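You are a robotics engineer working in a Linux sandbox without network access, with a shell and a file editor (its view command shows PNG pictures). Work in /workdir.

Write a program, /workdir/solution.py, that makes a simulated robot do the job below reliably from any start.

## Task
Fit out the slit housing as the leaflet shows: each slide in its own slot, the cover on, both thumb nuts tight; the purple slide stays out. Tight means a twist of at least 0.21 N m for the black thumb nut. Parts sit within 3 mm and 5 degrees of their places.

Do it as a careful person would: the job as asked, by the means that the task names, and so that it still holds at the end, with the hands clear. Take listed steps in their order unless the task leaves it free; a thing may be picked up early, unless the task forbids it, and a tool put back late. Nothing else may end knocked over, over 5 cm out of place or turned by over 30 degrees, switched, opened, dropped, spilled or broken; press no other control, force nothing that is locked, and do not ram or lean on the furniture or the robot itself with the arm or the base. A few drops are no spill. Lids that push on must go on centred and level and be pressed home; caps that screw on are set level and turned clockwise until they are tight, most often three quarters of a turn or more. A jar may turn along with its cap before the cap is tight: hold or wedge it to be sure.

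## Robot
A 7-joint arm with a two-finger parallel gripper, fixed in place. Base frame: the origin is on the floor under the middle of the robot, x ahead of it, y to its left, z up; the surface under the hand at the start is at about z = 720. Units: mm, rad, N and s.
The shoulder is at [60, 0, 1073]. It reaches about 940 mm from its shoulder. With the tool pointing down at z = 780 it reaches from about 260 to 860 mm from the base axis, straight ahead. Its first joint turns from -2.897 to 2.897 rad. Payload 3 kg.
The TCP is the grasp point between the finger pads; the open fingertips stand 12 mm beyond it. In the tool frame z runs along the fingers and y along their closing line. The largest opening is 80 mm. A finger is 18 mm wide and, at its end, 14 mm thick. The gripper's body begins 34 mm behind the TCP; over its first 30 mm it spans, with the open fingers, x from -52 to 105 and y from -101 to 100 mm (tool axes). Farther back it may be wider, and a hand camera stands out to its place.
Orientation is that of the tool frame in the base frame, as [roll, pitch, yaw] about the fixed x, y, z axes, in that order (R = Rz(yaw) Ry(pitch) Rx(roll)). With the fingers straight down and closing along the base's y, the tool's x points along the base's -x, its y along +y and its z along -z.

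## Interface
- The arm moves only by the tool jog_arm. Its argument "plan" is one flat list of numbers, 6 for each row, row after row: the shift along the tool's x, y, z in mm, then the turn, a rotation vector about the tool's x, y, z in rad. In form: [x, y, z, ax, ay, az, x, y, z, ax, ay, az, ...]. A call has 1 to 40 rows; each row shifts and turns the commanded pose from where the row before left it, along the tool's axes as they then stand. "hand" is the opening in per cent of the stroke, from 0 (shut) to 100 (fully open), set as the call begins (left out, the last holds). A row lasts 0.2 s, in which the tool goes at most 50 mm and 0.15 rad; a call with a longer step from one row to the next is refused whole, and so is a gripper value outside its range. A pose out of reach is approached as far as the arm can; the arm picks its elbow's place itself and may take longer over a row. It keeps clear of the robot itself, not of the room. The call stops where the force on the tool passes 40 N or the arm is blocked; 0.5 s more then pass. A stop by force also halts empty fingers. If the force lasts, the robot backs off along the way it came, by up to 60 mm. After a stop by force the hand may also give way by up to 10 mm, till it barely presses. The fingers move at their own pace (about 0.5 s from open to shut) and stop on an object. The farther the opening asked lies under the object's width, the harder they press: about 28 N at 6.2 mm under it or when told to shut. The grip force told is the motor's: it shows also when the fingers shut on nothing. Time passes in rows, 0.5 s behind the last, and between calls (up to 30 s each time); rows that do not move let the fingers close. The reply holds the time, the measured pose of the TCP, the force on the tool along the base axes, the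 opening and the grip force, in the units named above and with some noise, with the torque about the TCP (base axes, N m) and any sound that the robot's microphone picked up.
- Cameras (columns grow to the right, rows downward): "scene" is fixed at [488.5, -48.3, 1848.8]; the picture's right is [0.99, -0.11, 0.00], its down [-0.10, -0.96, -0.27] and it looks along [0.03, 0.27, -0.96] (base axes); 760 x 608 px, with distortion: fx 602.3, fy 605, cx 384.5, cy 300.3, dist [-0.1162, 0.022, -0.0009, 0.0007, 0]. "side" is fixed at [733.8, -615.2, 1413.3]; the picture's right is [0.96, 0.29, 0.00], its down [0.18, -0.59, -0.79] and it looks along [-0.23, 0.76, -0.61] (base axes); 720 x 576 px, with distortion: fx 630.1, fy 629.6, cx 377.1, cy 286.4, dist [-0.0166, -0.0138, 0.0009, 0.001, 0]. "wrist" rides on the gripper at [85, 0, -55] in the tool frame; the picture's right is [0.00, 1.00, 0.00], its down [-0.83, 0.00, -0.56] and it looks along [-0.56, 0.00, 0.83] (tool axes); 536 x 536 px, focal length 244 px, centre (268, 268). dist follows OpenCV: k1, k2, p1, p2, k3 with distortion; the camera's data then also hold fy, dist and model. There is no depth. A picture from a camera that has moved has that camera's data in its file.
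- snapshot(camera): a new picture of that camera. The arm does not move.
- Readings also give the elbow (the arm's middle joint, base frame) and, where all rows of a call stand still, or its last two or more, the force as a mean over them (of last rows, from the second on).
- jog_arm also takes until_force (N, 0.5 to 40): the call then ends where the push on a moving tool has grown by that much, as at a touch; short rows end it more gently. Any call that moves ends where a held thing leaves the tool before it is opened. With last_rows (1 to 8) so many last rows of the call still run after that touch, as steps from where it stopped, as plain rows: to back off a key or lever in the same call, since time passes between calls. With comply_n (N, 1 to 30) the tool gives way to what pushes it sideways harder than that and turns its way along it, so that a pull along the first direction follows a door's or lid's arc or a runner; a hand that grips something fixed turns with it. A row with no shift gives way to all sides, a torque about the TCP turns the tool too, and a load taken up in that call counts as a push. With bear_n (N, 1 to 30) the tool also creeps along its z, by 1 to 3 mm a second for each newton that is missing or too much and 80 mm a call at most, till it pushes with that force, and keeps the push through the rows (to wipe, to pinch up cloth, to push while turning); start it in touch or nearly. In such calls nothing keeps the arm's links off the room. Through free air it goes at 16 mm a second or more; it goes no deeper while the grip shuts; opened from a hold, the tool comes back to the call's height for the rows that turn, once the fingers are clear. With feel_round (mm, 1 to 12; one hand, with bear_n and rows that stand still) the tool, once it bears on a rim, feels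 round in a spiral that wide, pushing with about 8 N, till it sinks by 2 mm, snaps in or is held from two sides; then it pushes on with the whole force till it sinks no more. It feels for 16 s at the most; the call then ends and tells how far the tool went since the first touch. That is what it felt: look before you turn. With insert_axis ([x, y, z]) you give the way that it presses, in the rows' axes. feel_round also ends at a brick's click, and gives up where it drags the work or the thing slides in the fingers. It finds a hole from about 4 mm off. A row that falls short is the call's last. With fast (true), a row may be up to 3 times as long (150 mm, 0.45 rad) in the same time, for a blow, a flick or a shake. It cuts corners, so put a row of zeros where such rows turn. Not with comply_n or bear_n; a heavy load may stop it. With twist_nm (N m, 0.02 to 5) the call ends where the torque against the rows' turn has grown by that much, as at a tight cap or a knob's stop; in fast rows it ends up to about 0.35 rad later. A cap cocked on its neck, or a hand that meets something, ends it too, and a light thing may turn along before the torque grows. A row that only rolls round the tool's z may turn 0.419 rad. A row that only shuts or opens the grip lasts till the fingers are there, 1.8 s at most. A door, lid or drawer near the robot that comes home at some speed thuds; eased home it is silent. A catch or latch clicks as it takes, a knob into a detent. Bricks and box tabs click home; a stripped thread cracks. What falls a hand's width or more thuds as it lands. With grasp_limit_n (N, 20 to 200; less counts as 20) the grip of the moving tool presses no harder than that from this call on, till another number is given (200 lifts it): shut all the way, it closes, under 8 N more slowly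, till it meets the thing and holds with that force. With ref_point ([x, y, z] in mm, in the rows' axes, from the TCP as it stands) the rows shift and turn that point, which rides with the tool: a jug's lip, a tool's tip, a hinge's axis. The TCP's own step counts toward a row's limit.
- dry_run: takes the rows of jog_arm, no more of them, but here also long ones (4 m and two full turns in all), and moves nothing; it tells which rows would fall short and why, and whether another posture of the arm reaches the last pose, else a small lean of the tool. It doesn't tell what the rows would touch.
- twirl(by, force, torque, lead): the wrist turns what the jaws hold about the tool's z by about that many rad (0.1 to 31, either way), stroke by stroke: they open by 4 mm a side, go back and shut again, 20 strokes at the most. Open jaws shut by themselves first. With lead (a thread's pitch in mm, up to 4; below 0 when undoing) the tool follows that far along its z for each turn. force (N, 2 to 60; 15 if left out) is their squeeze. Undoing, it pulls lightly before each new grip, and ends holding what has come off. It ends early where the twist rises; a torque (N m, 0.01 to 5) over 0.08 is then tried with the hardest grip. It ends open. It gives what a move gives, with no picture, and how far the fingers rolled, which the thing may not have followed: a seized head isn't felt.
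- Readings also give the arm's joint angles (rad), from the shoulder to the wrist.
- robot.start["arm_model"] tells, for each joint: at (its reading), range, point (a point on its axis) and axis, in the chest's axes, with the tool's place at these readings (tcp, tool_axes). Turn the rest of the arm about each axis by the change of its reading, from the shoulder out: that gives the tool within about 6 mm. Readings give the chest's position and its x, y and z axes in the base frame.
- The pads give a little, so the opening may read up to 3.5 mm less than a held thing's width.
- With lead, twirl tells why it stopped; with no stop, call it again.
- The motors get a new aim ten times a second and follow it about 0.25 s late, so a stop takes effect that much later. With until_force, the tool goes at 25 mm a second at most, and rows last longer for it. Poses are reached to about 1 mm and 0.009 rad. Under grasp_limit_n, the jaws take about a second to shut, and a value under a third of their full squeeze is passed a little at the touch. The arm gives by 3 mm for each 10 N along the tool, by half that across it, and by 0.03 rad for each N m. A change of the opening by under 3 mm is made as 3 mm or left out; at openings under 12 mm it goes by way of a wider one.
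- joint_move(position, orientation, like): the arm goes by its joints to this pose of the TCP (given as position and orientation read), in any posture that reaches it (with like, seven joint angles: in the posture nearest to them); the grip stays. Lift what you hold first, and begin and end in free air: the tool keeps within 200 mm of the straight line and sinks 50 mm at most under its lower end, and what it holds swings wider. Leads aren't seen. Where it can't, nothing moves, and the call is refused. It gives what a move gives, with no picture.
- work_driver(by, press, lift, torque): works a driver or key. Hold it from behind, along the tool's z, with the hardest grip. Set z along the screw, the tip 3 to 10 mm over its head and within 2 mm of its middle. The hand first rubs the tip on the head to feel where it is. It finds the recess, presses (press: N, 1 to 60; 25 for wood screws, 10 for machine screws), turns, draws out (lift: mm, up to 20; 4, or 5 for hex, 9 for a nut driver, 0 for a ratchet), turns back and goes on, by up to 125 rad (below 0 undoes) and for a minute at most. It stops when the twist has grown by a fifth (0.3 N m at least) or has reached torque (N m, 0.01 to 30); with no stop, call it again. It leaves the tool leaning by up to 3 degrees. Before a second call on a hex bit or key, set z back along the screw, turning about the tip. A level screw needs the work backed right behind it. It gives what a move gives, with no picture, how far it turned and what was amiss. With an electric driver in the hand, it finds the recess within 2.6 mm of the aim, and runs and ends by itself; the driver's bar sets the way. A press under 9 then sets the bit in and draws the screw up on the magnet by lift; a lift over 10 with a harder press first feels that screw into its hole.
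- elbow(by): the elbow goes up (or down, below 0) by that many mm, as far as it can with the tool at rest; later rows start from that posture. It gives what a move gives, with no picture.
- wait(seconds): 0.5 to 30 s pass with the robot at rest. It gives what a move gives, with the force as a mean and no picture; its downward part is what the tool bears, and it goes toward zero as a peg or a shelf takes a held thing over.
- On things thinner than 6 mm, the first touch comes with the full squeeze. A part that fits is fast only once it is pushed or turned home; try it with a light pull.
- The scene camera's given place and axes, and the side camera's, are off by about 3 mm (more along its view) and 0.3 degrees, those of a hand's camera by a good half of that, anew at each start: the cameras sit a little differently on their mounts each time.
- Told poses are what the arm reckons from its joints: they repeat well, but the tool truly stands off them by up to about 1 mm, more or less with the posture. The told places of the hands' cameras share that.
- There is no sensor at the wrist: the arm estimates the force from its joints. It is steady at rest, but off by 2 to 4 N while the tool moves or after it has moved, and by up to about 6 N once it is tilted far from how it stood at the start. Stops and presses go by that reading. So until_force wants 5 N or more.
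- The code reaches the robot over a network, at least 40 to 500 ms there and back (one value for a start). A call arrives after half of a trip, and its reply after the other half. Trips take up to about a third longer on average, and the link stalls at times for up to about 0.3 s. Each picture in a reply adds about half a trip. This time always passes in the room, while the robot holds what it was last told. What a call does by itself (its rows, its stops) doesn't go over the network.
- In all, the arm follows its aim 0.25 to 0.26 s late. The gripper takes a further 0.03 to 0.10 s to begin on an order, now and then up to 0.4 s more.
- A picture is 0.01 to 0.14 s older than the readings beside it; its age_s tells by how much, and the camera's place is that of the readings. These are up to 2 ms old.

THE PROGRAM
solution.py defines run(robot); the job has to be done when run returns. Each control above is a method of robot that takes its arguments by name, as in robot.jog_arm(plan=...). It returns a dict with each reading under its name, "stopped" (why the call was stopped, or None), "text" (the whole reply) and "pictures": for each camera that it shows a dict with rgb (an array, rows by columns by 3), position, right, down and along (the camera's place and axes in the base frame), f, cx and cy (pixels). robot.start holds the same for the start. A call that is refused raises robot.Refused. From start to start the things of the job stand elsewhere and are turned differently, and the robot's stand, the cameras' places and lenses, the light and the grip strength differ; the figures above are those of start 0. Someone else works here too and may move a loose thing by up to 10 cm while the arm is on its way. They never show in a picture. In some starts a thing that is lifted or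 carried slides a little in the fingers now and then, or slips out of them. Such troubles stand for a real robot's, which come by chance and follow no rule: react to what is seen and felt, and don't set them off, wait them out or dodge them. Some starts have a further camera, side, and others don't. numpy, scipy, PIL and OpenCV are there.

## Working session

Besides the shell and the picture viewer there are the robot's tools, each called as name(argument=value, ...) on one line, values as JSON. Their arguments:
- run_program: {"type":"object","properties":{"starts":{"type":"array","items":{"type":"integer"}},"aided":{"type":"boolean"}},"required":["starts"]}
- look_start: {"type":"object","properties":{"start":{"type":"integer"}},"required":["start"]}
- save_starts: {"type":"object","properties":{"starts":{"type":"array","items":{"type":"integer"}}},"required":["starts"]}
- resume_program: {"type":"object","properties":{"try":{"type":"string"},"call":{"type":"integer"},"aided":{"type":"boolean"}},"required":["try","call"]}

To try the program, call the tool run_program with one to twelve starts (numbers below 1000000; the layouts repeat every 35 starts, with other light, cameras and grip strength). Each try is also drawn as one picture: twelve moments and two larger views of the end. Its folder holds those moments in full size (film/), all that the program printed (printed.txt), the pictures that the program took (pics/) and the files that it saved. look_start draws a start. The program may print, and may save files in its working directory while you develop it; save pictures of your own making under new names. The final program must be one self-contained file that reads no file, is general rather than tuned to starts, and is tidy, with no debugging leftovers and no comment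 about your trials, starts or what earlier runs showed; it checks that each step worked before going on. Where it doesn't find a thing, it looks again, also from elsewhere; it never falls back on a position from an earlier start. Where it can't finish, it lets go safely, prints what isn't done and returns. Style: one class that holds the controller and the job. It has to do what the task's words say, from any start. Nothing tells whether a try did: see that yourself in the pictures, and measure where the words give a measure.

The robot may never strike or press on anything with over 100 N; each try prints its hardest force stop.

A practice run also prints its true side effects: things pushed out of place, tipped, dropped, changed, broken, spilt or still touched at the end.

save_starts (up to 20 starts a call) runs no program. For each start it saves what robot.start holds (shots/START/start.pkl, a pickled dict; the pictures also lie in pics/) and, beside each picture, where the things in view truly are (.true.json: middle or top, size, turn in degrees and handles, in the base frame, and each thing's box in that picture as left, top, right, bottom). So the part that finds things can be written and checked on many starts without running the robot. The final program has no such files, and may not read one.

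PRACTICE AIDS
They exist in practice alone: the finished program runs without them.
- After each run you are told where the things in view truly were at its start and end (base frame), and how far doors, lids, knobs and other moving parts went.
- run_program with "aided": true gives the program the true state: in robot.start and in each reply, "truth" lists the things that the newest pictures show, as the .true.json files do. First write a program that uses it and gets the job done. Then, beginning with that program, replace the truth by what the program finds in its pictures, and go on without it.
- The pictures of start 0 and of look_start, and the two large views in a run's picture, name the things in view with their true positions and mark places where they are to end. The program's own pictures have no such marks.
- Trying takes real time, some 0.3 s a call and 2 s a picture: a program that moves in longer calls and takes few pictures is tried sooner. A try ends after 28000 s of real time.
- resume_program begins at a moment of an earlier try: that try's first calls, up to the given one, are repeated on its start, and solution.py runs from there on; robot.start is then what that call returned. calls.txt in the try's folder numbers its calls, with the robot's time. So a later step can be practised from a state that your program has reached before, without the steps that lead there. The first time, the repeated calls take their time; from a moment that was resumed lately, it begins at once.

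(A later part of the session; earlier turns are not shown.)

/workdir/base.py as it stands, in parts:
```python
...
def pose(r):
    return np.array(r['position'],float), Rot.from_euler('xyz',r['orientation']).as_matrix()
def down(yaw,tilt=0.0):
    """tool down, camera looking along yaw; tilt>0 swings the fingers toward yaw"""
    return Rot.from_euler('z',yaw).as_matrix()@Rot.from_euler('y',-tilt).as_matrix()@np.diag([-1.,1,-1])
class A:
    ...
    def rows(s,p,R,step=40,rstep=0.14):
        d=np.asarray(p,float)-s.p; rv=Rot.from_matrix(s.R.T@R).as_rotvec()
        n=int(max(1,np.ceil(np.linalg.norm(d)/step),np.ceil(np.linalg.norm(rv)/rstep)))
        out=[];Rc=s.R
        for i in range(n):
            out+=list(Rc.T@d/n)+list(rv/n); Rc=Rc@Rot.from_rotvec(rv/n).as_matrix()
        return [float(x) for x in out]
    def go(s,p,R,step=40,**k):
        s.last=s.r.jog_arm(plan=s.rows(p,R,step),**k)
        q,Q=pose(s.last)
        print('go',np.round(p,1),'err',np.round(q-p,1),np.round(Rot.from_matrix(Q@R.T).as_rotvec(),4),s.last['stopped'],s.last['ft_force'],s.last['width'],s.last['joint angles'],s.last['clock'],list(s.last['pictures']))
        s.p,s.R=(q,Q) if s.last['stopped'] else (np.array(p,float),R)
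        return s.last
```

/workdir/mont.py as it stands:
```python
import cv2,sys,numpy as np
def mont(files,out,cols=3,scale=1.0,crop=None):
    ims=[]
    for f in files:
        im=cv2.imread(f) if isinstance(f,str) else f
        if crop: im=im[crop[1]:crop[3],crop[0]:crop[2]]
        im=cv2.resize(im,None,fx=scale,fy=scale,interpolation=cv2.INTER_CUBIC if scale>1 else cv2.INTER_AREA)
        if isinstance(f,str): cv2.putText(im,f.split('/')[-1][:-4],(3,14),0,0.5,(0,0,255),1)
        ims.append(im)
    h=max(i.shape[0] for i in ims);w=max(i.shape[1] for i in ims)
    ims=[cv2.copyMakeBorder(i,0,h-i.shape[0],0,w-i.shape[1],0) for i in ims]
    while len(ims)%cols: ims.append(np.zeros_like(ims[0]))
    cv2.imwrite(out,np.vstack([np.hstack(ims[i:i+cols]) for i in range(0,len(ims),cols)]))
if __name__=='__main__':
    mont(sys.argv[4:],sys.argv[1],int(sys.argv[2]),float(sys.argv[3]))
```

View /workdir/v/a.png

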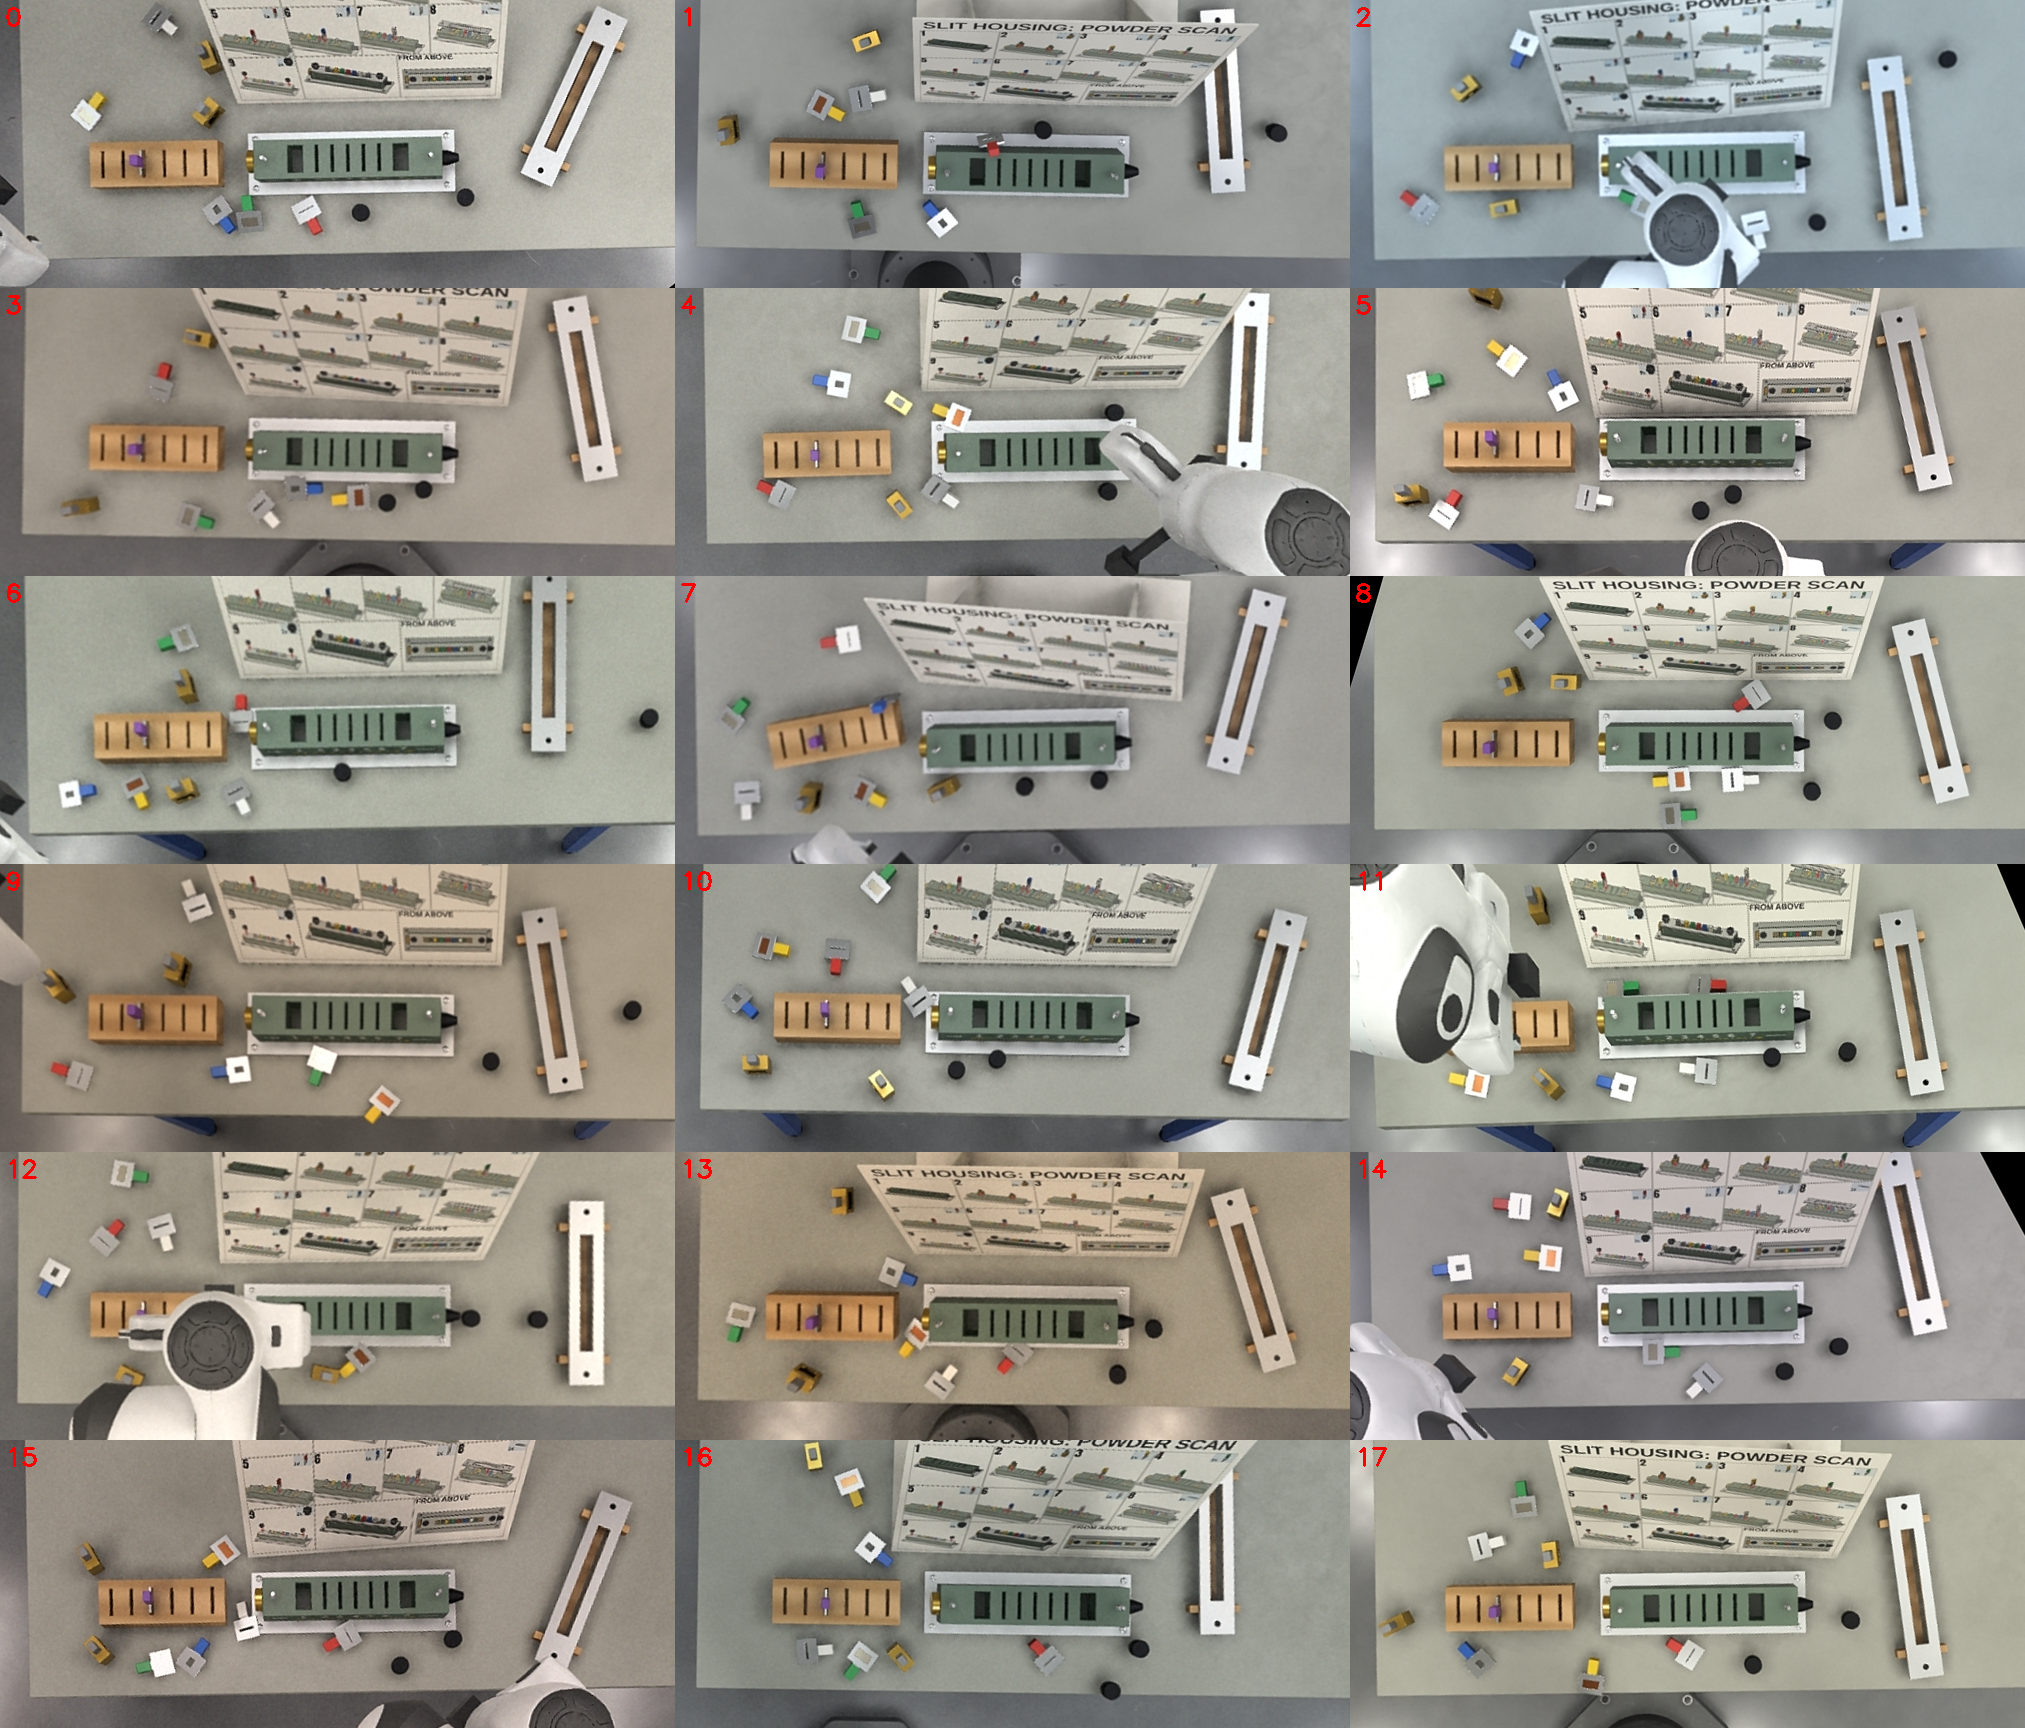

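View /workdir/v/b.png

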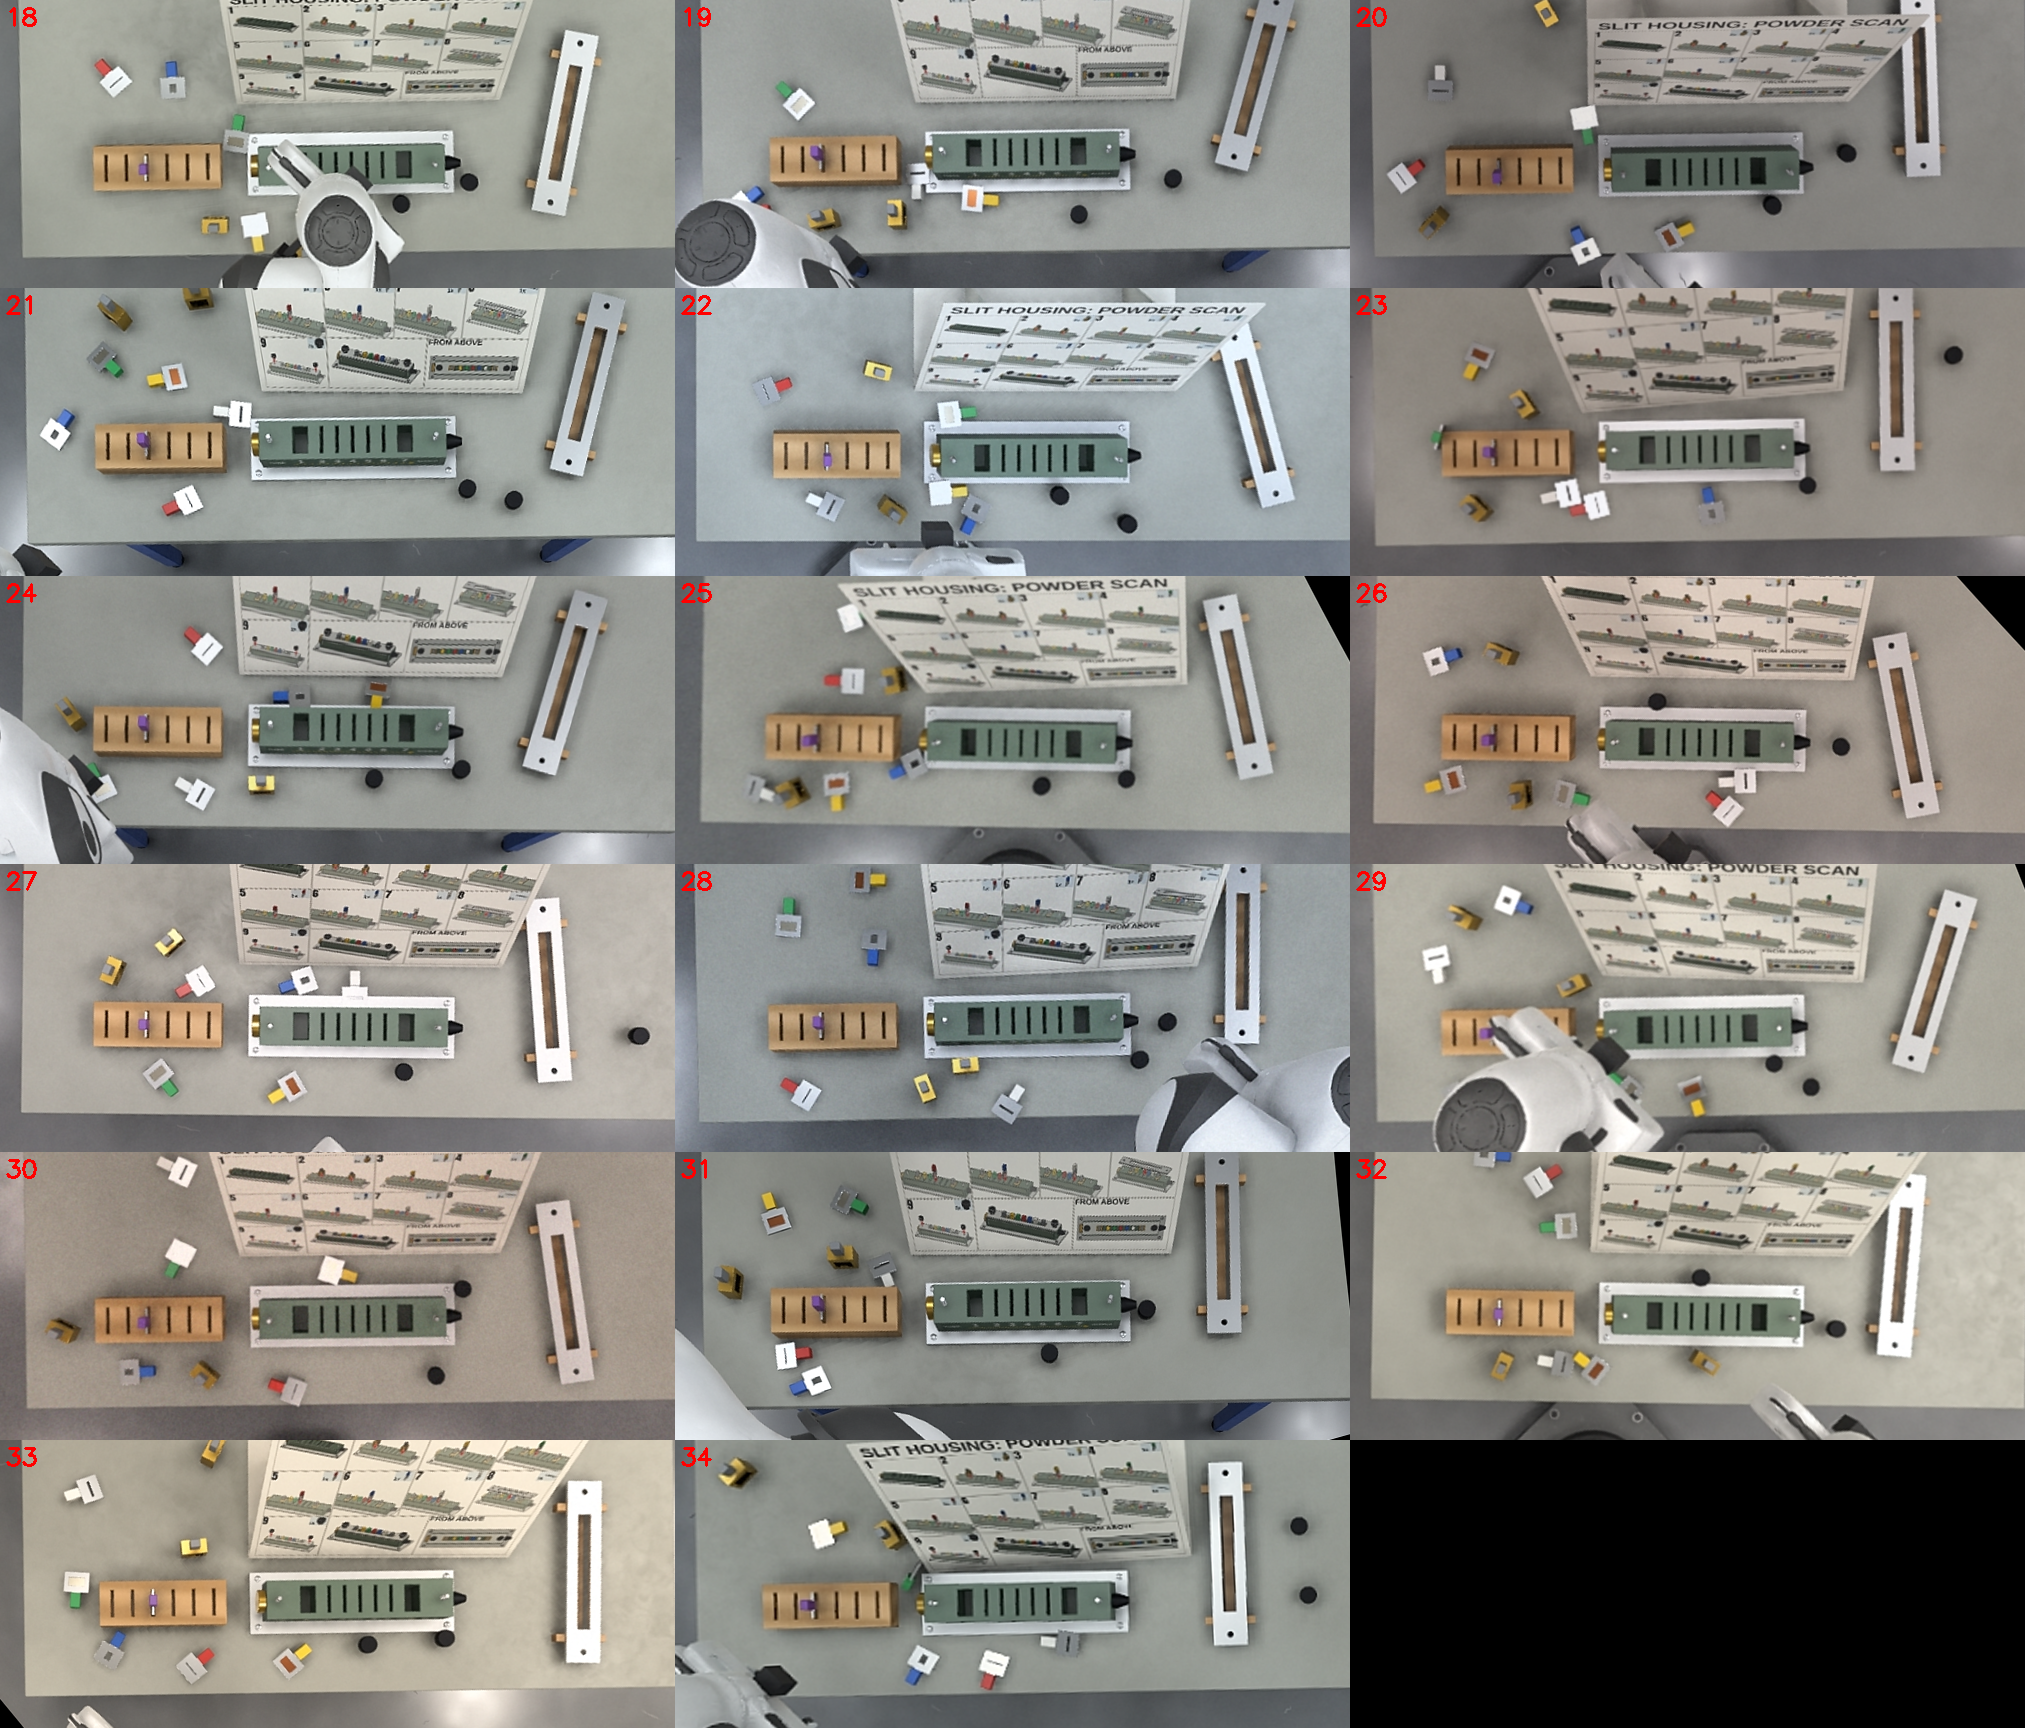

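```bash
cd /workdir; cat >> base.py <<'E'
def skew(a): return np.array([[0,-a[2],a[1]],[a[2],0,-a[0]],[-a[1],a[0],0]])
class Kin:
    def __init__(s,start):
        m=start['arm_model']; C=np.array(start['chest axes']).T; c=np.array(start['chest position'])
        s.at=np.array(m['at']); s.lo,s.hi=np.array(m['range']).T
        s.pt=np.array(m['point'])@C.T+c; s.ax=np.array(m['axis'])@C.T; s.ax/=np.linalg.norm(s.ax,axis=1)[:,None]
        s.p0=C@np.array(m['tcp'])+c; s.R0=Rot.from_matrix(C@np.array(m['tool_axes']).T).as_matrix()
        s.K=[skew(a) for a in s.ax]
    def fk(s,q):
        R=np.eye(3);t=np.zeros(3);P=[];Ax=[]
        for i in range(7):
            P.append(R@s.pt[i]+t);Ax.append(R@s.ax[i]);d=q[i]-s.at[i]
            Ri=np.eye(3)+np.sin(d)*s.K[i]+(1-np.cos(d))*s.K[i]@s.K[i]
            t=t+R@(s.pt[i]-Ri@s.pt[i]);R=R@Ri
        return R@s.p0+t,R@s.R0,np.array(P),np.array(Ax)
    def ik(s,p,R,q,it=80):
        q=np.array(q,float);mid=(s.lo+s.hi)/2;rng=(s.hi-s.lo)/2
        for k in range(it):
            a,B,P,Ax=s.fk(q); e=np.r_[(p-a)/300,Rot.from_matrix(R@B.T).as_rotvec()]
            J=np.vstack([np.cross(Ax,a-P).T/300,Ax.T]); Ji=J.T@np.linalg.inv(J@J.T+1e-3*np.eye(6))
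            n=-0.3*((q-mid)/rng)**5*(k<it-15)
            dq=Ji@e+n-Ji@(J@n); dq*=min(1,0.4/abs(dq).max()); q=np.clip(q+dq,s.lo+.03,s.hi-.03)
        return q,np.linalg.norm(e)*300
def jm(a,kin,p,R,seed=None):
    p=np.array(p,float); best=None
    b=np.arctan2(p[1],p[0]-60)
    for q0 in ([seed] if seed is not None else [])+[a.last['joint angles']]+[[b+d,0.3,-d,2.2,e,0.7,f] for d in(0,.6,-.6) for e in(0,1.2,-1.2) for f in(-2.5,-.8,1)]:
        q,e=kin.ik(p,R,q0); c=e*10+np.sum(((q-(kin.lo+kin.hi)/2)/((kin.hi-kin.lo)/2))**6)+0.1*np.abs(q-a.last['joint angles']).sum()
        if best is None or c<best[0]: best=(c,q,e)
    a.last=a.r.joint_move(position=[float(x) for x in p],orientation=[float(x) for x in Rot.from_matrix(R).as_euler('xyz')],like=[float(x) for x in best[1]])
    q,Q=pose(a.last); a.p,a.R=p,R
    print('jm',np.round(p),np.round(q-p,1),np.round(best[1],2),round(best[2],1),a.last['joint angles'],a.last['stopped'],a.last['clock'])
E
cat > prog.py <<'E'
def run(robot):
    a=A(robot); kin=Kin(robot.start)
    c=robot.start['pictures']['scene']; C=np.array(c['position']); al=np.array(c['along']); print(C,al)
    P=C+al*430
    b=np.arctan2(P[1],P[0]-60)
    a.go(a.p+[0,0,150],a.R)
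    z=np.array([np.cos(b),np.sin(b),0]); z-=al*(z@al); z/=np.linalg.norm(z)
    for y in (al,np.cross(al,z),-np.cross(al,z)):
        R=np.array([np.cross(y,z),y,z]).T
        jm(a,kin,P+z*70,R); robot.snapshot(camera='scene')
        if y is al:
            a.go(a.p,a.R,hand=25); a.go(a.p,a.R); robot.snapshot(camera='scene'); robot.snapshot(camera='wrist')
    a.go(a.p,a.R,hand=0); a.go(a.p,a.R); robot.snapshot(camera='wrist')
    H=np.array([398,284,0.]); t=np.radians(-45); ex=np.array([np.cos(t),np.sin(t),0]); ey=np.array([-ex[1],ex[0],0]); Z=np.array([0,0,1.])
    S=H+ex*470-ey*20
    jm(a,kin,S+Z*1000,down(t+np.pi))
    def touch(R,off,z0):
        a.go(S+off+Z*z0,R); 
        r=robot.jog_arm(plan=a.rows(S+off+Z*715,R,step=5),until_force=6); r2=robot.wait(seconds=0.5)
        p,Q=pose(r2); a.p,a.R=p,Q
        n=Q.T@Z
        print('TOUCH n',np.round(n,3),'h',round(p[2]-720,1),r2['ft_force'],r2['wrist_torque'],r['stopped'])
        a.go(S+off+Z*900,R)
    for d in (0,30,45,55,62,70):
        touch(down(t+np.pi,np.radians(d)),0*ex,790)
    for d in (15,22,28,35,45):
        touch(down(t+np.pi,-np.radians(d)),-50*ex,800)
E
cat base.py prog.py > solution.py
```

```text
(no output)
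```

run_program(starts=[31])

```text
start 31: the program crashed; ended at 3 s after 2 calls; force stops 0; side effects: none; picture: runs/005_start31/film.png
truly, at the start (base frame, mm): yellow attenuator slide middle [235.0, 702.0, 725.0], turned 62.0 degrees; green nickel filter slide middle [334.0, 623.0, 725.0], turned -73.0 degrees; red divergence slit slide middle [93.0, 517.0, 725.0], turned -40.0 degrees; blue beam mask slide middle [77.0, 467.0, 725.0], turned 159.0 degrees; white scatter slit slide middle [291.0, 505.0, 725.0], turned 67.0 degrees; brass foil cassette middle [261.0, 564.0, 749.0], turned 46.0 degrees; brass foil cassette middle [107.0, 665.0, 749.0], turned 129.0 degrees; slotted cover middle [700.0, 145.0, 737.0], turned 45.0 degrees; black thumb nut middle [538.0, 157.0, 733.0], turned -126.0 degrees; black thumb nut middle [380.0, 219.0, 733.0], turned 112.0 degrees; purple pinhole slide middle [180.0, 520.0, 759.0], turned -45.0 degrees; slide block middle [191.0, 509.0, 736.0], turned -45.0 degrees
truly, at the end (base frame, mm): yellow attenuator slide middle [235.0, 702.0, 725.0], turned 62.0 degrees; green nickel filter slide middle [334.0, 623.0, 725.0], turned -73.0 degrees; red divergence slit slide middle [93.0, 517.0, 725.0], turned -40.0 degrees; blue beam mask slide middle [77.0, 467.0, 725.0], turned 159.0 degrees; white scatter slit slide middle [291.0, 505.0, 725.0], turned 67.0 degrees; brass foil cassette middle [261.0, 564.0, 749.0], turned 46.0 degrees; brass foil cassette middle [107.0, 665.0, 749.0], turned 129.0 degrees; slotted cover middle [700.0, 145.0, 737.0], turned 45.0 degrees; black thumb nut middle [538.0, 157.0, 733.0], turned -126.0 degrees; black thumb nut middle [380.0, 219.0, 733.0],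 turned 112.0 degrees
[ 160.5    7.4 1776.1] [ 0.2003  0.3811 -0.9026]
go [  25.9  556.  1233.4] err [0.9 0.  0.1] [-0.002  -0.     -0.0012] None [-0.9, 0.1, -1.5] 80.0 [1.593, -0.009, 0.037, 1.66, 0.0, 1.492, 1.63] 1.5 []
Traceback (most recent call last):
  File "solution.py", line 65, in run
    jm(a,kin,P+z*70,R); robot.snapshot(camera='scene')
    ~~^^^^^^^^^^^^^^^^
  File "solution.py", line 53, in jm
    a.last=a.r.joint_move(position=[float(x) for x in p],orientation=[float(x) for x in Rot.from_matrix(R).as_euler('xyz')],like=[float(x) for x in best[1]])
           ~~~~~~~~~~~~~~^^^^^^^^^^^^^^^^^^^^^^^^^^^^^^^^^^^^^^^^^^^^^^^^^^^^^^^^^^^^^^^^^^^^^^^^^^^^^^^^^^^^^^^^^^^^^^^^^^^^^^^^^^^^^^^^^^^^^^^^^^^^^^^^^^^^
Refused: it found no way there; nothing moved
```

```bash
cd /workdir; python3 - <<'E'
s=open('prog.py').read()
s=s.replace("P=C+al*430","P=C+al*470+np.array([90,110,0])")
s=s.replace("jm(a,kin,P+z*70,R); robot.snapshot(camera='scene')","""try: jm(a,kin,P+z*110,R)
        except robot.Refused as e: print(e); a.go(P+z*110,R)
        robot.snapshot(camera='scene')""")
s=s.replace("z-=al*(z@al)","al=(P-C)/np.linalg.norm(P-C); z-=al*(z@al)")
s=s.replace("    jm(a,kin,S+Z*1000,down(t+np.pi))","""    a.go(P+[50,50,-100],down(0.8)); a.go(S+Z*1100,down(0))
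    try: jm(a,kin,S+Z*1000,down(t+np.pi))
    except robot.Refused as e: print(e); a.go(S+Z*1000,down(t+np.pi))""")
open('prog.py','w').write(s)
E
cat base.py prog.py > solution.py
```

```text
(no output)
```

run_program(starts=[31])

```text
start 31: the program ran to its end; ended at 127 s after 64 calls; force stops 1, the hardest at 40 N; side effects: none; picture: runs/006_start31/film.png
truly, at the start (base frame, mm): yellow attenuator slide middle [235.0, 702.0, 725.0], turned 62.0 degrees; green nickel filter slide middle [334.0, 623.0, 725.0], turned -73.0 degrees; red divergence slit slide middle [93.0, 517.0, 725.0], turned -40.0 degrees; blue beam mask slide middle [77.0, 467.0, 725.0], turned 159.0 degrees; white scatter slit slide middle [291.0, 505.0, 725.0], turned 67.0 degrees; brass foil cassette middle [261.0, 564.0, 749.0], turned 46.0 degrees; brass foil cassette middle [107.0, 665.0, 749.0], turned 129.0 degrees; slotted cover middle [700.0, 145.0, 737.0], turned 45.0 degrees; black thumb nut middle [538.0, 157.0, 733.0], turned -126.0 degrees; black thumb nut middle [380.0, 219.0, 733.0], turned 112.0 degrees; purple pinhole slide middle [180.0, 520.0, 759.0], turned -45.0 degrees; slide block middle [191.0, 509.0, 736.0], turned -45.0 degrees
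truly, at the end (base frame, mm): yellow attenuator slide middle [235.0, 702.0, 725.0], turned 62.0 degrees; green nickel filter slide middle [334.0, 623.0, 725.0], turned -73.0 degrees; red divergence slit slide middle [93.0, 517.0, 725.0], turned -40.0 degrees; blue beam mask slide middle [77.0, 467.0, 725.0], turned 159.0 degrees; white scatter slit slide middle [291.0, 505.0, 725.0], turned 67.0 degrees; brass foil cassette middle [261.0, 564.0, 749.0], turned 46.0 degrees; brass foil cassette middle [107.0, 665.0, 749.0], turned 129.0 degrees; slotted cover middle [700.0, 145.0, 737.0], turned 45.0 degrees; black thumb nut middle [538.0, 157.0, 733.0], turned -126.0 degrees; black thumb nut middle [380.0, 219.0, 733.0], turned 112.0 degrees; cover rest middle [700.0, 145.0, 727.0], turned -45.0 degrees
7, -0.4, 2.7] [0.16, -0.01, 0.15] stopped in row 2: the force on the tool changed by as much as was asked; the commanded pose now lies on the row's line, as far along as the tool got
go [680.8 -27.1 900. ] err [-1.   0.5 -0.2] [ 0.0009 -0.0012 -0.0002] None [-1.6, -1.1, -0.9] 0.0 [2.166, -0.689, -2.105, 2.011, -1.11, 0.848, -1.651] 91.4 []
go [680.8 -27.1 800. ] err [ 0.2 -0.8 -0.9] [ 0.0051 -0.0023 -0.0035] None [-0.4, 0.0, -0.5] 0.0 [2.344, -0.822, -2.335, 1.983, -1.471, 0.737, -1.356] 93.0 []
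TOUCH n [ 0.373 -0.005 -0.928] h 14.3 [-1.0, 0.4, 0.8] [0.03, 0.03, 0.12] stopped in row 15: the force on the tool changed by as much as was asked; the commanded pose now lies on the row's line, as far along as the tool got
go [680.8 -27.1 900. ] err [-0.4  0.4 -0.3] [-0.0018  0.0003 -0.0022] None [-1.3, 0.3, -0.6] 0.0 [2.161, -0.686, -2.089, 2.044, -1.295, 0.85, -1.501] 100.4 []
go [680.8 -27.1 800. ] err [-0.8  0.5 -0.6] [-0.0021 -0.0026 -0.0004] None [-1.1, -0.1, -0.1] 0.0 [2.33, -0.836, -2.3, 2.007, -1.653, 0.801, -1.216] 102.0 []
TOUCH n [ 0.472 -0.    -0.881] h 14.6 [-1.1, 0.4, 0.8] [0.04, 0.0, 0.22] stopped in row 15: the force on the tool changed by as much as was asked; the commanded pose now lies on the row's line, as far along as the tool got
go [680.8 -27.1 900. ] err [ 0.2 -0.1 -0.9] [0.003  0.005  0.0007] None [-0.9, 0.8, -1.4] 0.0 [2.149, -0.696, -2.066, 2.068, -1.452, 0.873, -1.388] 109.3 []
go [680.8 -27.1 800. ] err [-0.  -0.5 -0.8] [0.0018 0.0037 0.0025] None [-1.1, 0.2, 1.0] 0.0 [2.325, -0.85, -2.274, 2.03, -1.82, 0.878, -1.091] 110.8 []
TOUCH n [ 0.569  0.001 -0.823] h 14.9 [-0.8, 0.3, 0.8] [0.11, 0.0, 0.12] stopped in row 15: the force on the tool changed by as much as was asked; the commanded pose now lies on the row's line, as far along as the tool got
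go [680.8 -27.1 900. ] err [-0.9  0.5 -0.6] [-0.0013 -0.0031  0.0023] None [-1.1, 0.3, -0.1] 0.0 [2.187, -0.651, -2.103, 2.105, -1.604, 0.871, -1.236] 118.2 []
go [680.8 -27.1 800. ] err [-0.5  0.7  0.3] [-0.0019 -0.0003 -0.0027] None [-0.8, 0.9, -0.3] 0.0 [2.386, -0.827, -2.306, 2.068, -2.002, 0.986, -0.902] 119.7 []
TOUCH n [ 0.707  0.001 -0.707] h 14.8 [-1.2, 0.0, 0.6] [0.17, 0.03, 0.19] stopped in row 15: the force on the tool changed by as much as was asked; the commanded pose now lies on the row's line, as far along as the tool got
go [680.8 -27.1 900. ] err [-0.7  0.6  0. ] [ 0.0006 -0.     -0.0012] None [-2.7, 1.0, 0.2] 0.0 [2.203, -0.661, -2.087, 2.142, -1.82, 0.979, -1.058] 127.2 []
```

```bash
cd /workdir; cut -c1-170 runs/006_start31/printed.txt | grep -v "^go .*None" ; ls runs/006_start31/pics/*.png; python3 mont.py v/a.png 2 1 $(ls runs/006_start31/pics/*scene.png | tail -4)
```

```text
[ 160.5    7.4 1776.1] [ 0.2003  0.3811 -0.9026]
it found no way there; nothing moved
it found no way there; nothing moved
it found no way there; nothing moved
jm [ 716.  -62. 1000.] [-0.3  0.5  0. ] [ 2.05 -1.05 -1.7   1.63 -1.05  1.43 -1.89] 0.0 [2.047, -1.042, -1.705, 1.635, -1.045, 1.422, -1.895] None 38.9
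TOUCH n [-0.    -0.001 -1.   ] h 11.9 [0.1, -0.2, 0.7] [0.16, 0.07, 0.1] stopped in row 14: the force on the tool changed by as much as was asked; the commanded pose now 
TOUCH n [-0.497 -0.001 -0.868] h 14.9 [0.9, 0.2, 0.1] [0.28, 0.06, 0.17] stopped in row 13: the force on the tool changed by as much as was asked; the commanded pose now 
TOUCH n [-0.71  -0.001 -0.705] h 15.4 [1.0, -1.0, 0.1] [0.27, 0.08, -0.07] None
TOUCH n [-0.754  0.002 -0.657] h 114.6 [0.8, 0.7, 0.4] [0.23, 0.11, 0.03] None
TOUCH n [-0.765  0.007 -0.644] h 112.3 [-0.2, -0.9, 0.8] [0.21, 0.07, -0.19] None
TOUCH n [-0.769  0.009 -0.639] h 107.6 [1.9, 0.5, 0.6] [0.11, 0.23, 0.1] None
go [680.8 -27.1 800. ] err [ 16.9 -27.5 -65.9] [-0.1026 -0.0942 -0.0104] stopped in row 11: the force on the tool passed its limit at 40 N (the readings are from after th
TOUCH n [ 0.376  0.007 -0.927] h 14.2 [-0.7, -0.4, 2.7] [0.16, -0.01, 0.15] stopped in row 2: the force on the tool changed by as much as was asked; the commanded pose no
TOUCH n [ 0.373 -0.005 -0.928] h 14.3 [-1.0, 0.4, 0.8] [0.03, 0.03, 0.12] stopped in row 15: the force on the tool changed by as much as was asked; the commanded pose now
TOUCH n [ 0.472 -0.    -0.881] h 14.6 [-1.1, 0.4, 0.8] [0.04, 0.0, 0.22] stopped in row 15: the force on the tool changed by as much as was asked; the commanded pose now 
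TOUCH n [ 0.569  0.001 -0.823] h 14.9 [-0.8, 0.3, 0.8] [0.11, 0.0, 0.12] stopped in row 15: the force on the tool changed by as much as was asked; the commanded pose now 
TOUCH n [ 0.707  0.001 -0.707] h 14.8 [-1.2, 0.0, 0.6] [0.17, 0.03, 0.19] stopped in row 15: the force on the tool changed by as much as was asked; the commanded pose now
runs/006_start31/pics/000_scene.png
runs/006_start31/pics/000_side.png
runs/006_start31/pics/000_wrist.png
runs/006_start31/pics/005_scene.png
runs/006_start31/pics/008_scene.png
runs/006_start31/pics/009_wrist.png
runs/006_start31/pics/013_scene.png
runs/006_start31/pics/017_scene.png
runs/006_start31/pics/020_wrist.png
```

View /workdir/v/a.png

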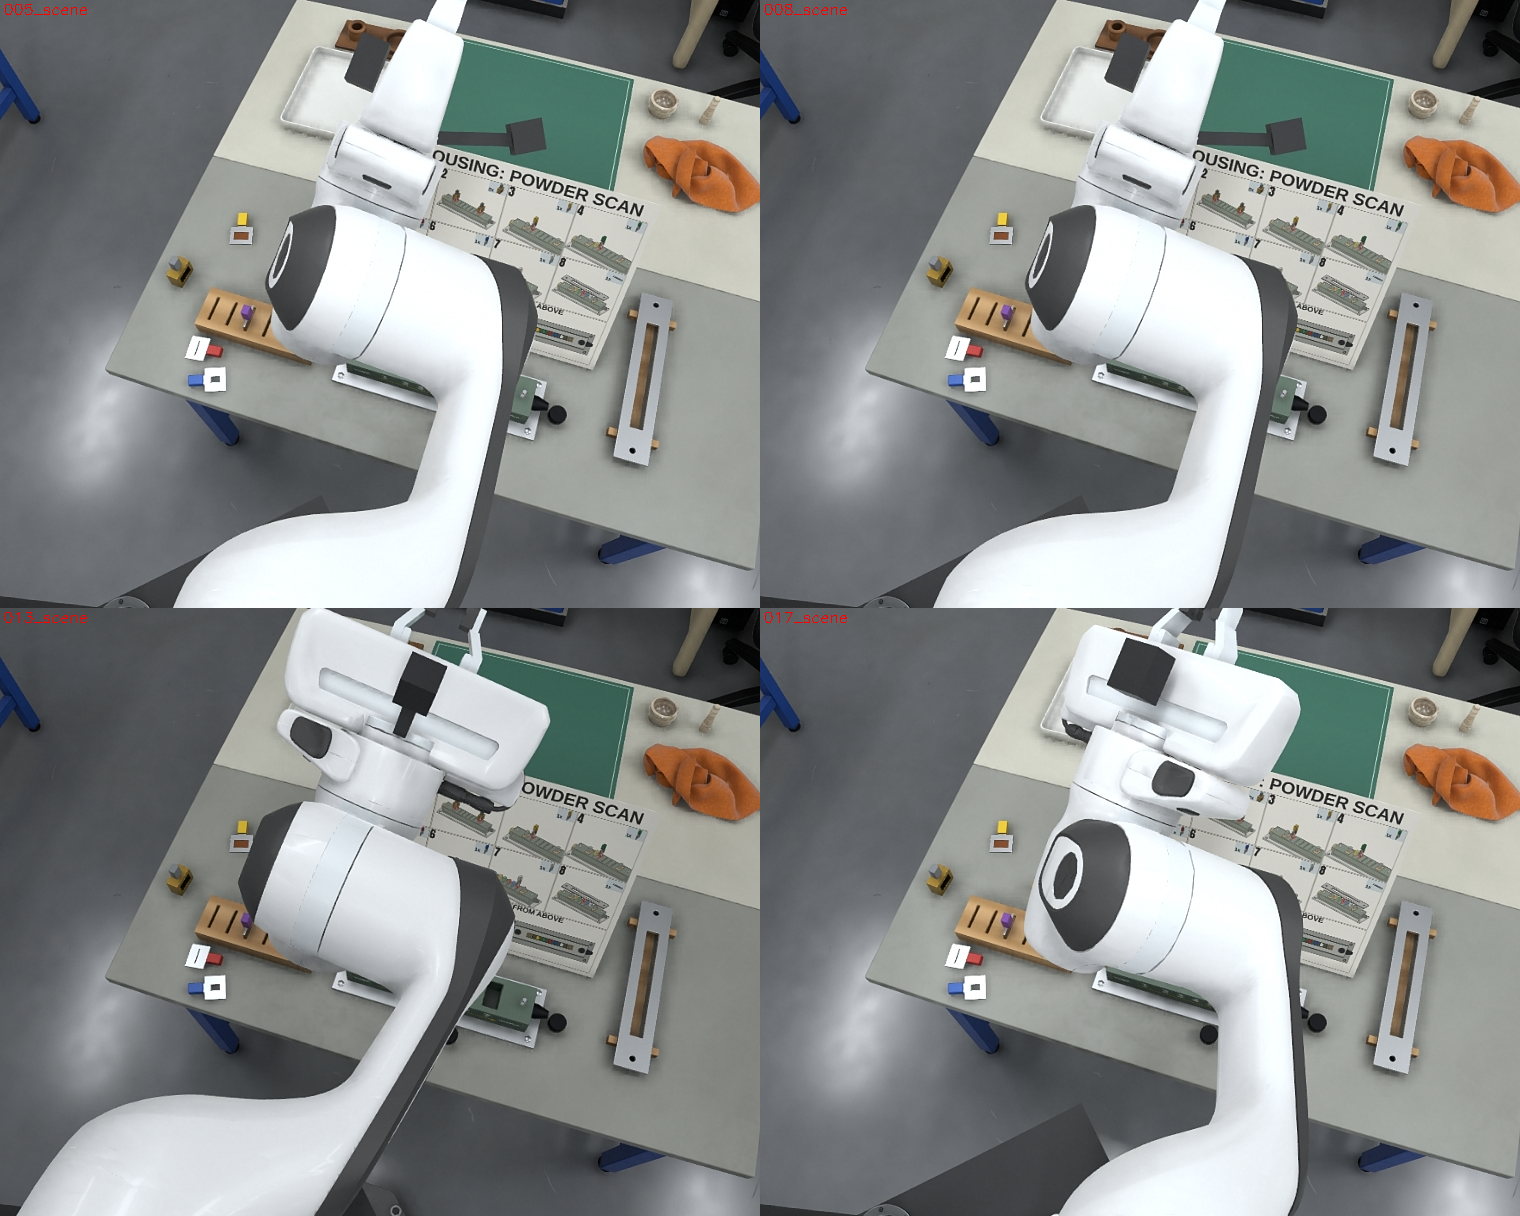

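```bash
cd /workdir; sed -n '34,42p' runs/006_start31/calls.txt | cut -c1-260; cat > prog.py <<'E'
import pickle
def run(robot):
    a=A(robot); kin=Kin(robot.start); log=[]
    c=robot.start['pictures']['scene']; C=np.array(c['position']); al=np.array(c['along']); print(C,al)
    P=C+al*400
    b=np.arctan2(P[1],P[0]-60)+0.5
    a.go(a.p+[0,0,150],a.R,hand=25)
    z=np.array([np.cos(b),np.sin(b),0]); z-=al*(z@al); z/=np.linalg.norm(z)
    P=P+z*100+np.cross(z,al)*0
    for k,y in enumerate((np.cross(al,z),al,-np.cross(al,z))):
        R=np.array([np.cross(y,z),y,z]).T
        r=robot.dry_run(plan=a.rows(P+z*30,R)); print(r['text'], r.keys())
        r=a.go(P+z*30,R); s=robot.snapshot(camera='scene'); log.append((pose(r),s['pictures']['scene']))
        print(r['text'])
    pickle.dump(log,open('log.pkl','wb'))
    H=np.array([398,284,0.]); t=np.radians(-45); ex=np.array([np.cos(t),np.sin(t),0]); ey=np.array([-ex[1],ex[0],0]); Z=np.array([0,0,1.])
    S=H+ex*490-ey*20
    a.go(P+[100,100,-150],down(0.8),hand=0); a.go(S+Z*1100,down(0))
    def touch(R,S,z0):
        a.go(S+Z*z0,R); 
        r=robot.jog_arm(plan=a.rows(S+Z*715,R,step=5),until_force=6); r2=robot.wait(seconds=0.5)
        p,Q=pose(r2); a.p,a.R=(p,Q) if r['stopped'] else (S+Z*715,R)
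        n=Q.T@Z
        print('TOUCH n',np.round(n,3),'h',round(p[2]-720,1),r2['ft_force'],r2['wrist_torque'],r['stopped'] and 'stop')
        a.go(S+Z*900,R)
    for d in (20,26,32,40):
        touch(down(t,np.radians(d)),S,810)
    jm(a,kin,S+Z*1000,down(t+np.pi,-0.6))
    for d in (48,52,56,62,70,80):
        touch(down(t+np.pi,-np.radians(d)),S,810)
E
cat base.py prog.py > solution.py
```

```text
34 73.5 s jog_arm
35 75.1 s jog_arm
36 76.6 s wait
37 77.8 s jog_arm
38 79.1 s jog_arm
39 80.5 s jog_arm
40 82.0 s wait
41 83.2 s jog_arm
42 86.5 s jog_arm
```

run_program(starts=[31])

```text
start 31: the program ran to its end; ended at 119 s after 53 calls; force stops 0; side effects: none; picture: runs/007_start31/film.png
truly, at the start (base frame, mm): yellow attenuator slide middle [235.0, 702.0, 725.0], turned 62.0 degrees; green nickel filter slide middle [334.0, 623.0, 725.0], turned -73.0 degrees; red divergence slit slide middle [93.0, 517.0, 725.0], turned -40.0 degrees; blue beam mask slide middle [77.0, 467.0, 725.0], turned 159.0 degrees; white scatter slit slide middle [291.0, 505.0, 725.0], turned 67.0 degrees; brass foil cassette middle [261.0, 564.0, 749.0], turned 46.0 degrees; brass foil cassette middle [107.0, 665.0, 749.0], turned 129.0 degrees; slotted cover middle [700.0, 145.0, 737.0], turned 45.0 degrees; black thumb nut middle [538.0, 157.0, 733.0], turned -126.0 degrees; black thumb nut middle [380.0, 219.0, 733.0], turned 112.0 degrees; purple pinhole slide middle [180.0, 520.0, 759.0], turned -45.0 degrees; slide block middle [191.0, 509.0, 736.0], turned -45.0 degrees
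truly, at the end (base frame, mm): yellow attenuator slide middle [235.0, 702.0, 725.0], turned 62.0 degrees; green nickel filter slide middle [334.0, 623.0, 725.0], turned -73.0 degrees; red divergence slit slide middle [93.0, 517.0, 725.0], turned -40.0 degrees; blue beam mask slide middle [77.0, 467.0, 725.0], turned 159.0 degrees; white scatter slit slide middle [291.0, 505.0, 725.0], turned 67.0 degrees; brass foil cassette middle [261.0, 564.0, 749.0], turned 46.0 degrees; brass foil cassette middle [107.0, 665.0, 749.0], turned 129.0 degrees; slotted cover middle [700.0, 145.0, 737.0], turned 45.0 degrees; black thumb nut middle [538.0, 157.0, 733.0], turned -126.0 degrees; black thumb nut middle [380.0, 219.0, 733.0], turned 112.0 degrees; cover rest middle [700.0, 145.0, 727.0], turned -45.0 degrees
[ 0.2 -0.2 -0.5] [ 0.53  0.37 -0.65  2.02 -0.45  0.41 -2.01] 0.0 [0.48, 0.358, -0.6, 2.012, -0.501, 0.419, -1.977] None 65.2
go [730.3 -76.6 810. ] err [0.4 0.2 0.7] [0.0024 0.0029 0.001 ] None [-1.8, -0.2, -0.4] 0.0 [0.778, 1.044, -0.967, 1.991, -0.628, -0.101, -1.381] 67.3 []
TOUCH n [ 0.741  0.001 -0.672] h 14.8 [-1.0, -0.1, 0.4] [0.15, 0.07, 0.22] stop
go [730.3 -76.6 900. ] err [-1.3 -0.2 -0.5] [ 0.0006 -0.0009 -0.0004] None [-1.6, -0.3, -0.7] 0.0 [0.808, 0.782, -0.998, 2.061, -0.726, 0.023, -1.468] 75.1 []
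go [730.3 -76.6 810. ] err [-0.8 -0.2  0.1] [ 0.0005 -0.0026 -0.0058] None [-2.0, 0.6, -0.7] 0.0 [0.866, 1.154, -1.059, 1.998, -0.639, -0.136, -1.251] 76.7 []
TOUCH n [ 0.789 -0.001 -0.615] h 14.9 [-0.5, 0.6, 0.9] [0.06, 0.14, 0.16] stop
go [730.3 -76.6 900. ] err [-0.1  0.3 -0.7] [ 0.0004 -0.001  -0.0003] None [-2.3, 1.3, -0.6] 0.0 [0.892, 0.888, -1.1, 2.065, -0.75, -0.033, -1.356] 84.6 []
go [730.3 -76.6 810. ] err [-0.2  0.2 -0.3] [ 0.0024 -0.0004  0.0064] None [-1.9, 0.5, 0.9] 0.0 [0.934, 1.265, -1.134, 2.002, -0.634, -0.182, -1.157] 86.1 []
TOUCH n [ 0.828  0.    -0.56 ] h 17.6 [-1.5, 1.7, 0.0] [0.1, 0.11, 0.03] stop
go [730.3 -76.6 900. ] err [-0.7 -0.3  0.1] [0.001  0.0038 0.0004] None [-0.9, -0.4, -1.4] 0.0 [0.962, 0.995, -1.183, 2.073, -0.752, -0.08, -1.267] 93.8 []
go [730.3 -76.6 810. ] err [ 0.1  0.8 -0.3] [ 0.0014 -0.0056 -0.0042] None [-2.2, 1.0, -1.2] 0.0 [1.023, 1.422, -1.213, 2.009, -0.583, -0.187, -1.042] 95.3 []
TOUCH n [ 0.884 -0.003 -0.468] h 25.1 [-2.6, -0.5, -0.4] [0.13, 0.05, 0.1] stop
go [730.3 -76.6 900. ] err [-0.6  0.5 -0.1] [-0.0002 -0.0025 -0.0004] None [-3.1, 0.4, -1.2] 0.0 [1.056, 1.189, -1.288, 2.089, -0.702, -0.148, -1.147] 102.5 []
go [730.3 -76.6 810. ] err [ 0.3  0.9 -0.2] [ 0.0028 -0.0033 -0.0008] None [-2.5, 1.3, -1.8] 0.0 [1.114, 1.616, -1.279, 2.018, -0.506, -0.178, -0.932] 104.1 []
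TOUCH n [ 0.94  -0.004 -0.34 ] h 33.8 [-2.5, 0.2, 0.2] [0.19, 0.02, 0.1] stop
go [730.3 -76.6 900. ] err [ 0.1  0.1 -0.5] [-0.0056  0.0009  0.0036] None [-0.8, 0.8, -0.6] 0.0 [1.126, 1.417, -1.403, 2.054, -0.899, -0.173, -0.773] 111.1 []
go [730.3 -76.6 810. ] err [-0.   1.   0.2] [-0.002   0.0023  0.0001] None [-2.2, 0.7, -0.1] 0.0 [1.162, 1.726, -1.347, 1.922, -1.044, -0.023, -0.305] 112.8 []
TOUCH n [ 0.984  0.004 -0.177] h 43.5 [-1.8, 0.8, -0.1] [0.27, 0.04, 0.14] stop
go [730.3 -76.6 900. ] err [-0.4  1.   0.8] [-0.0004  0.0035  0.    ] None [-1.9, 1.5, -1.3] 0.0 [1.121, 1.306, -1.312, 1.946, -1.597, 0.157, -0.133] 119.2 []
```

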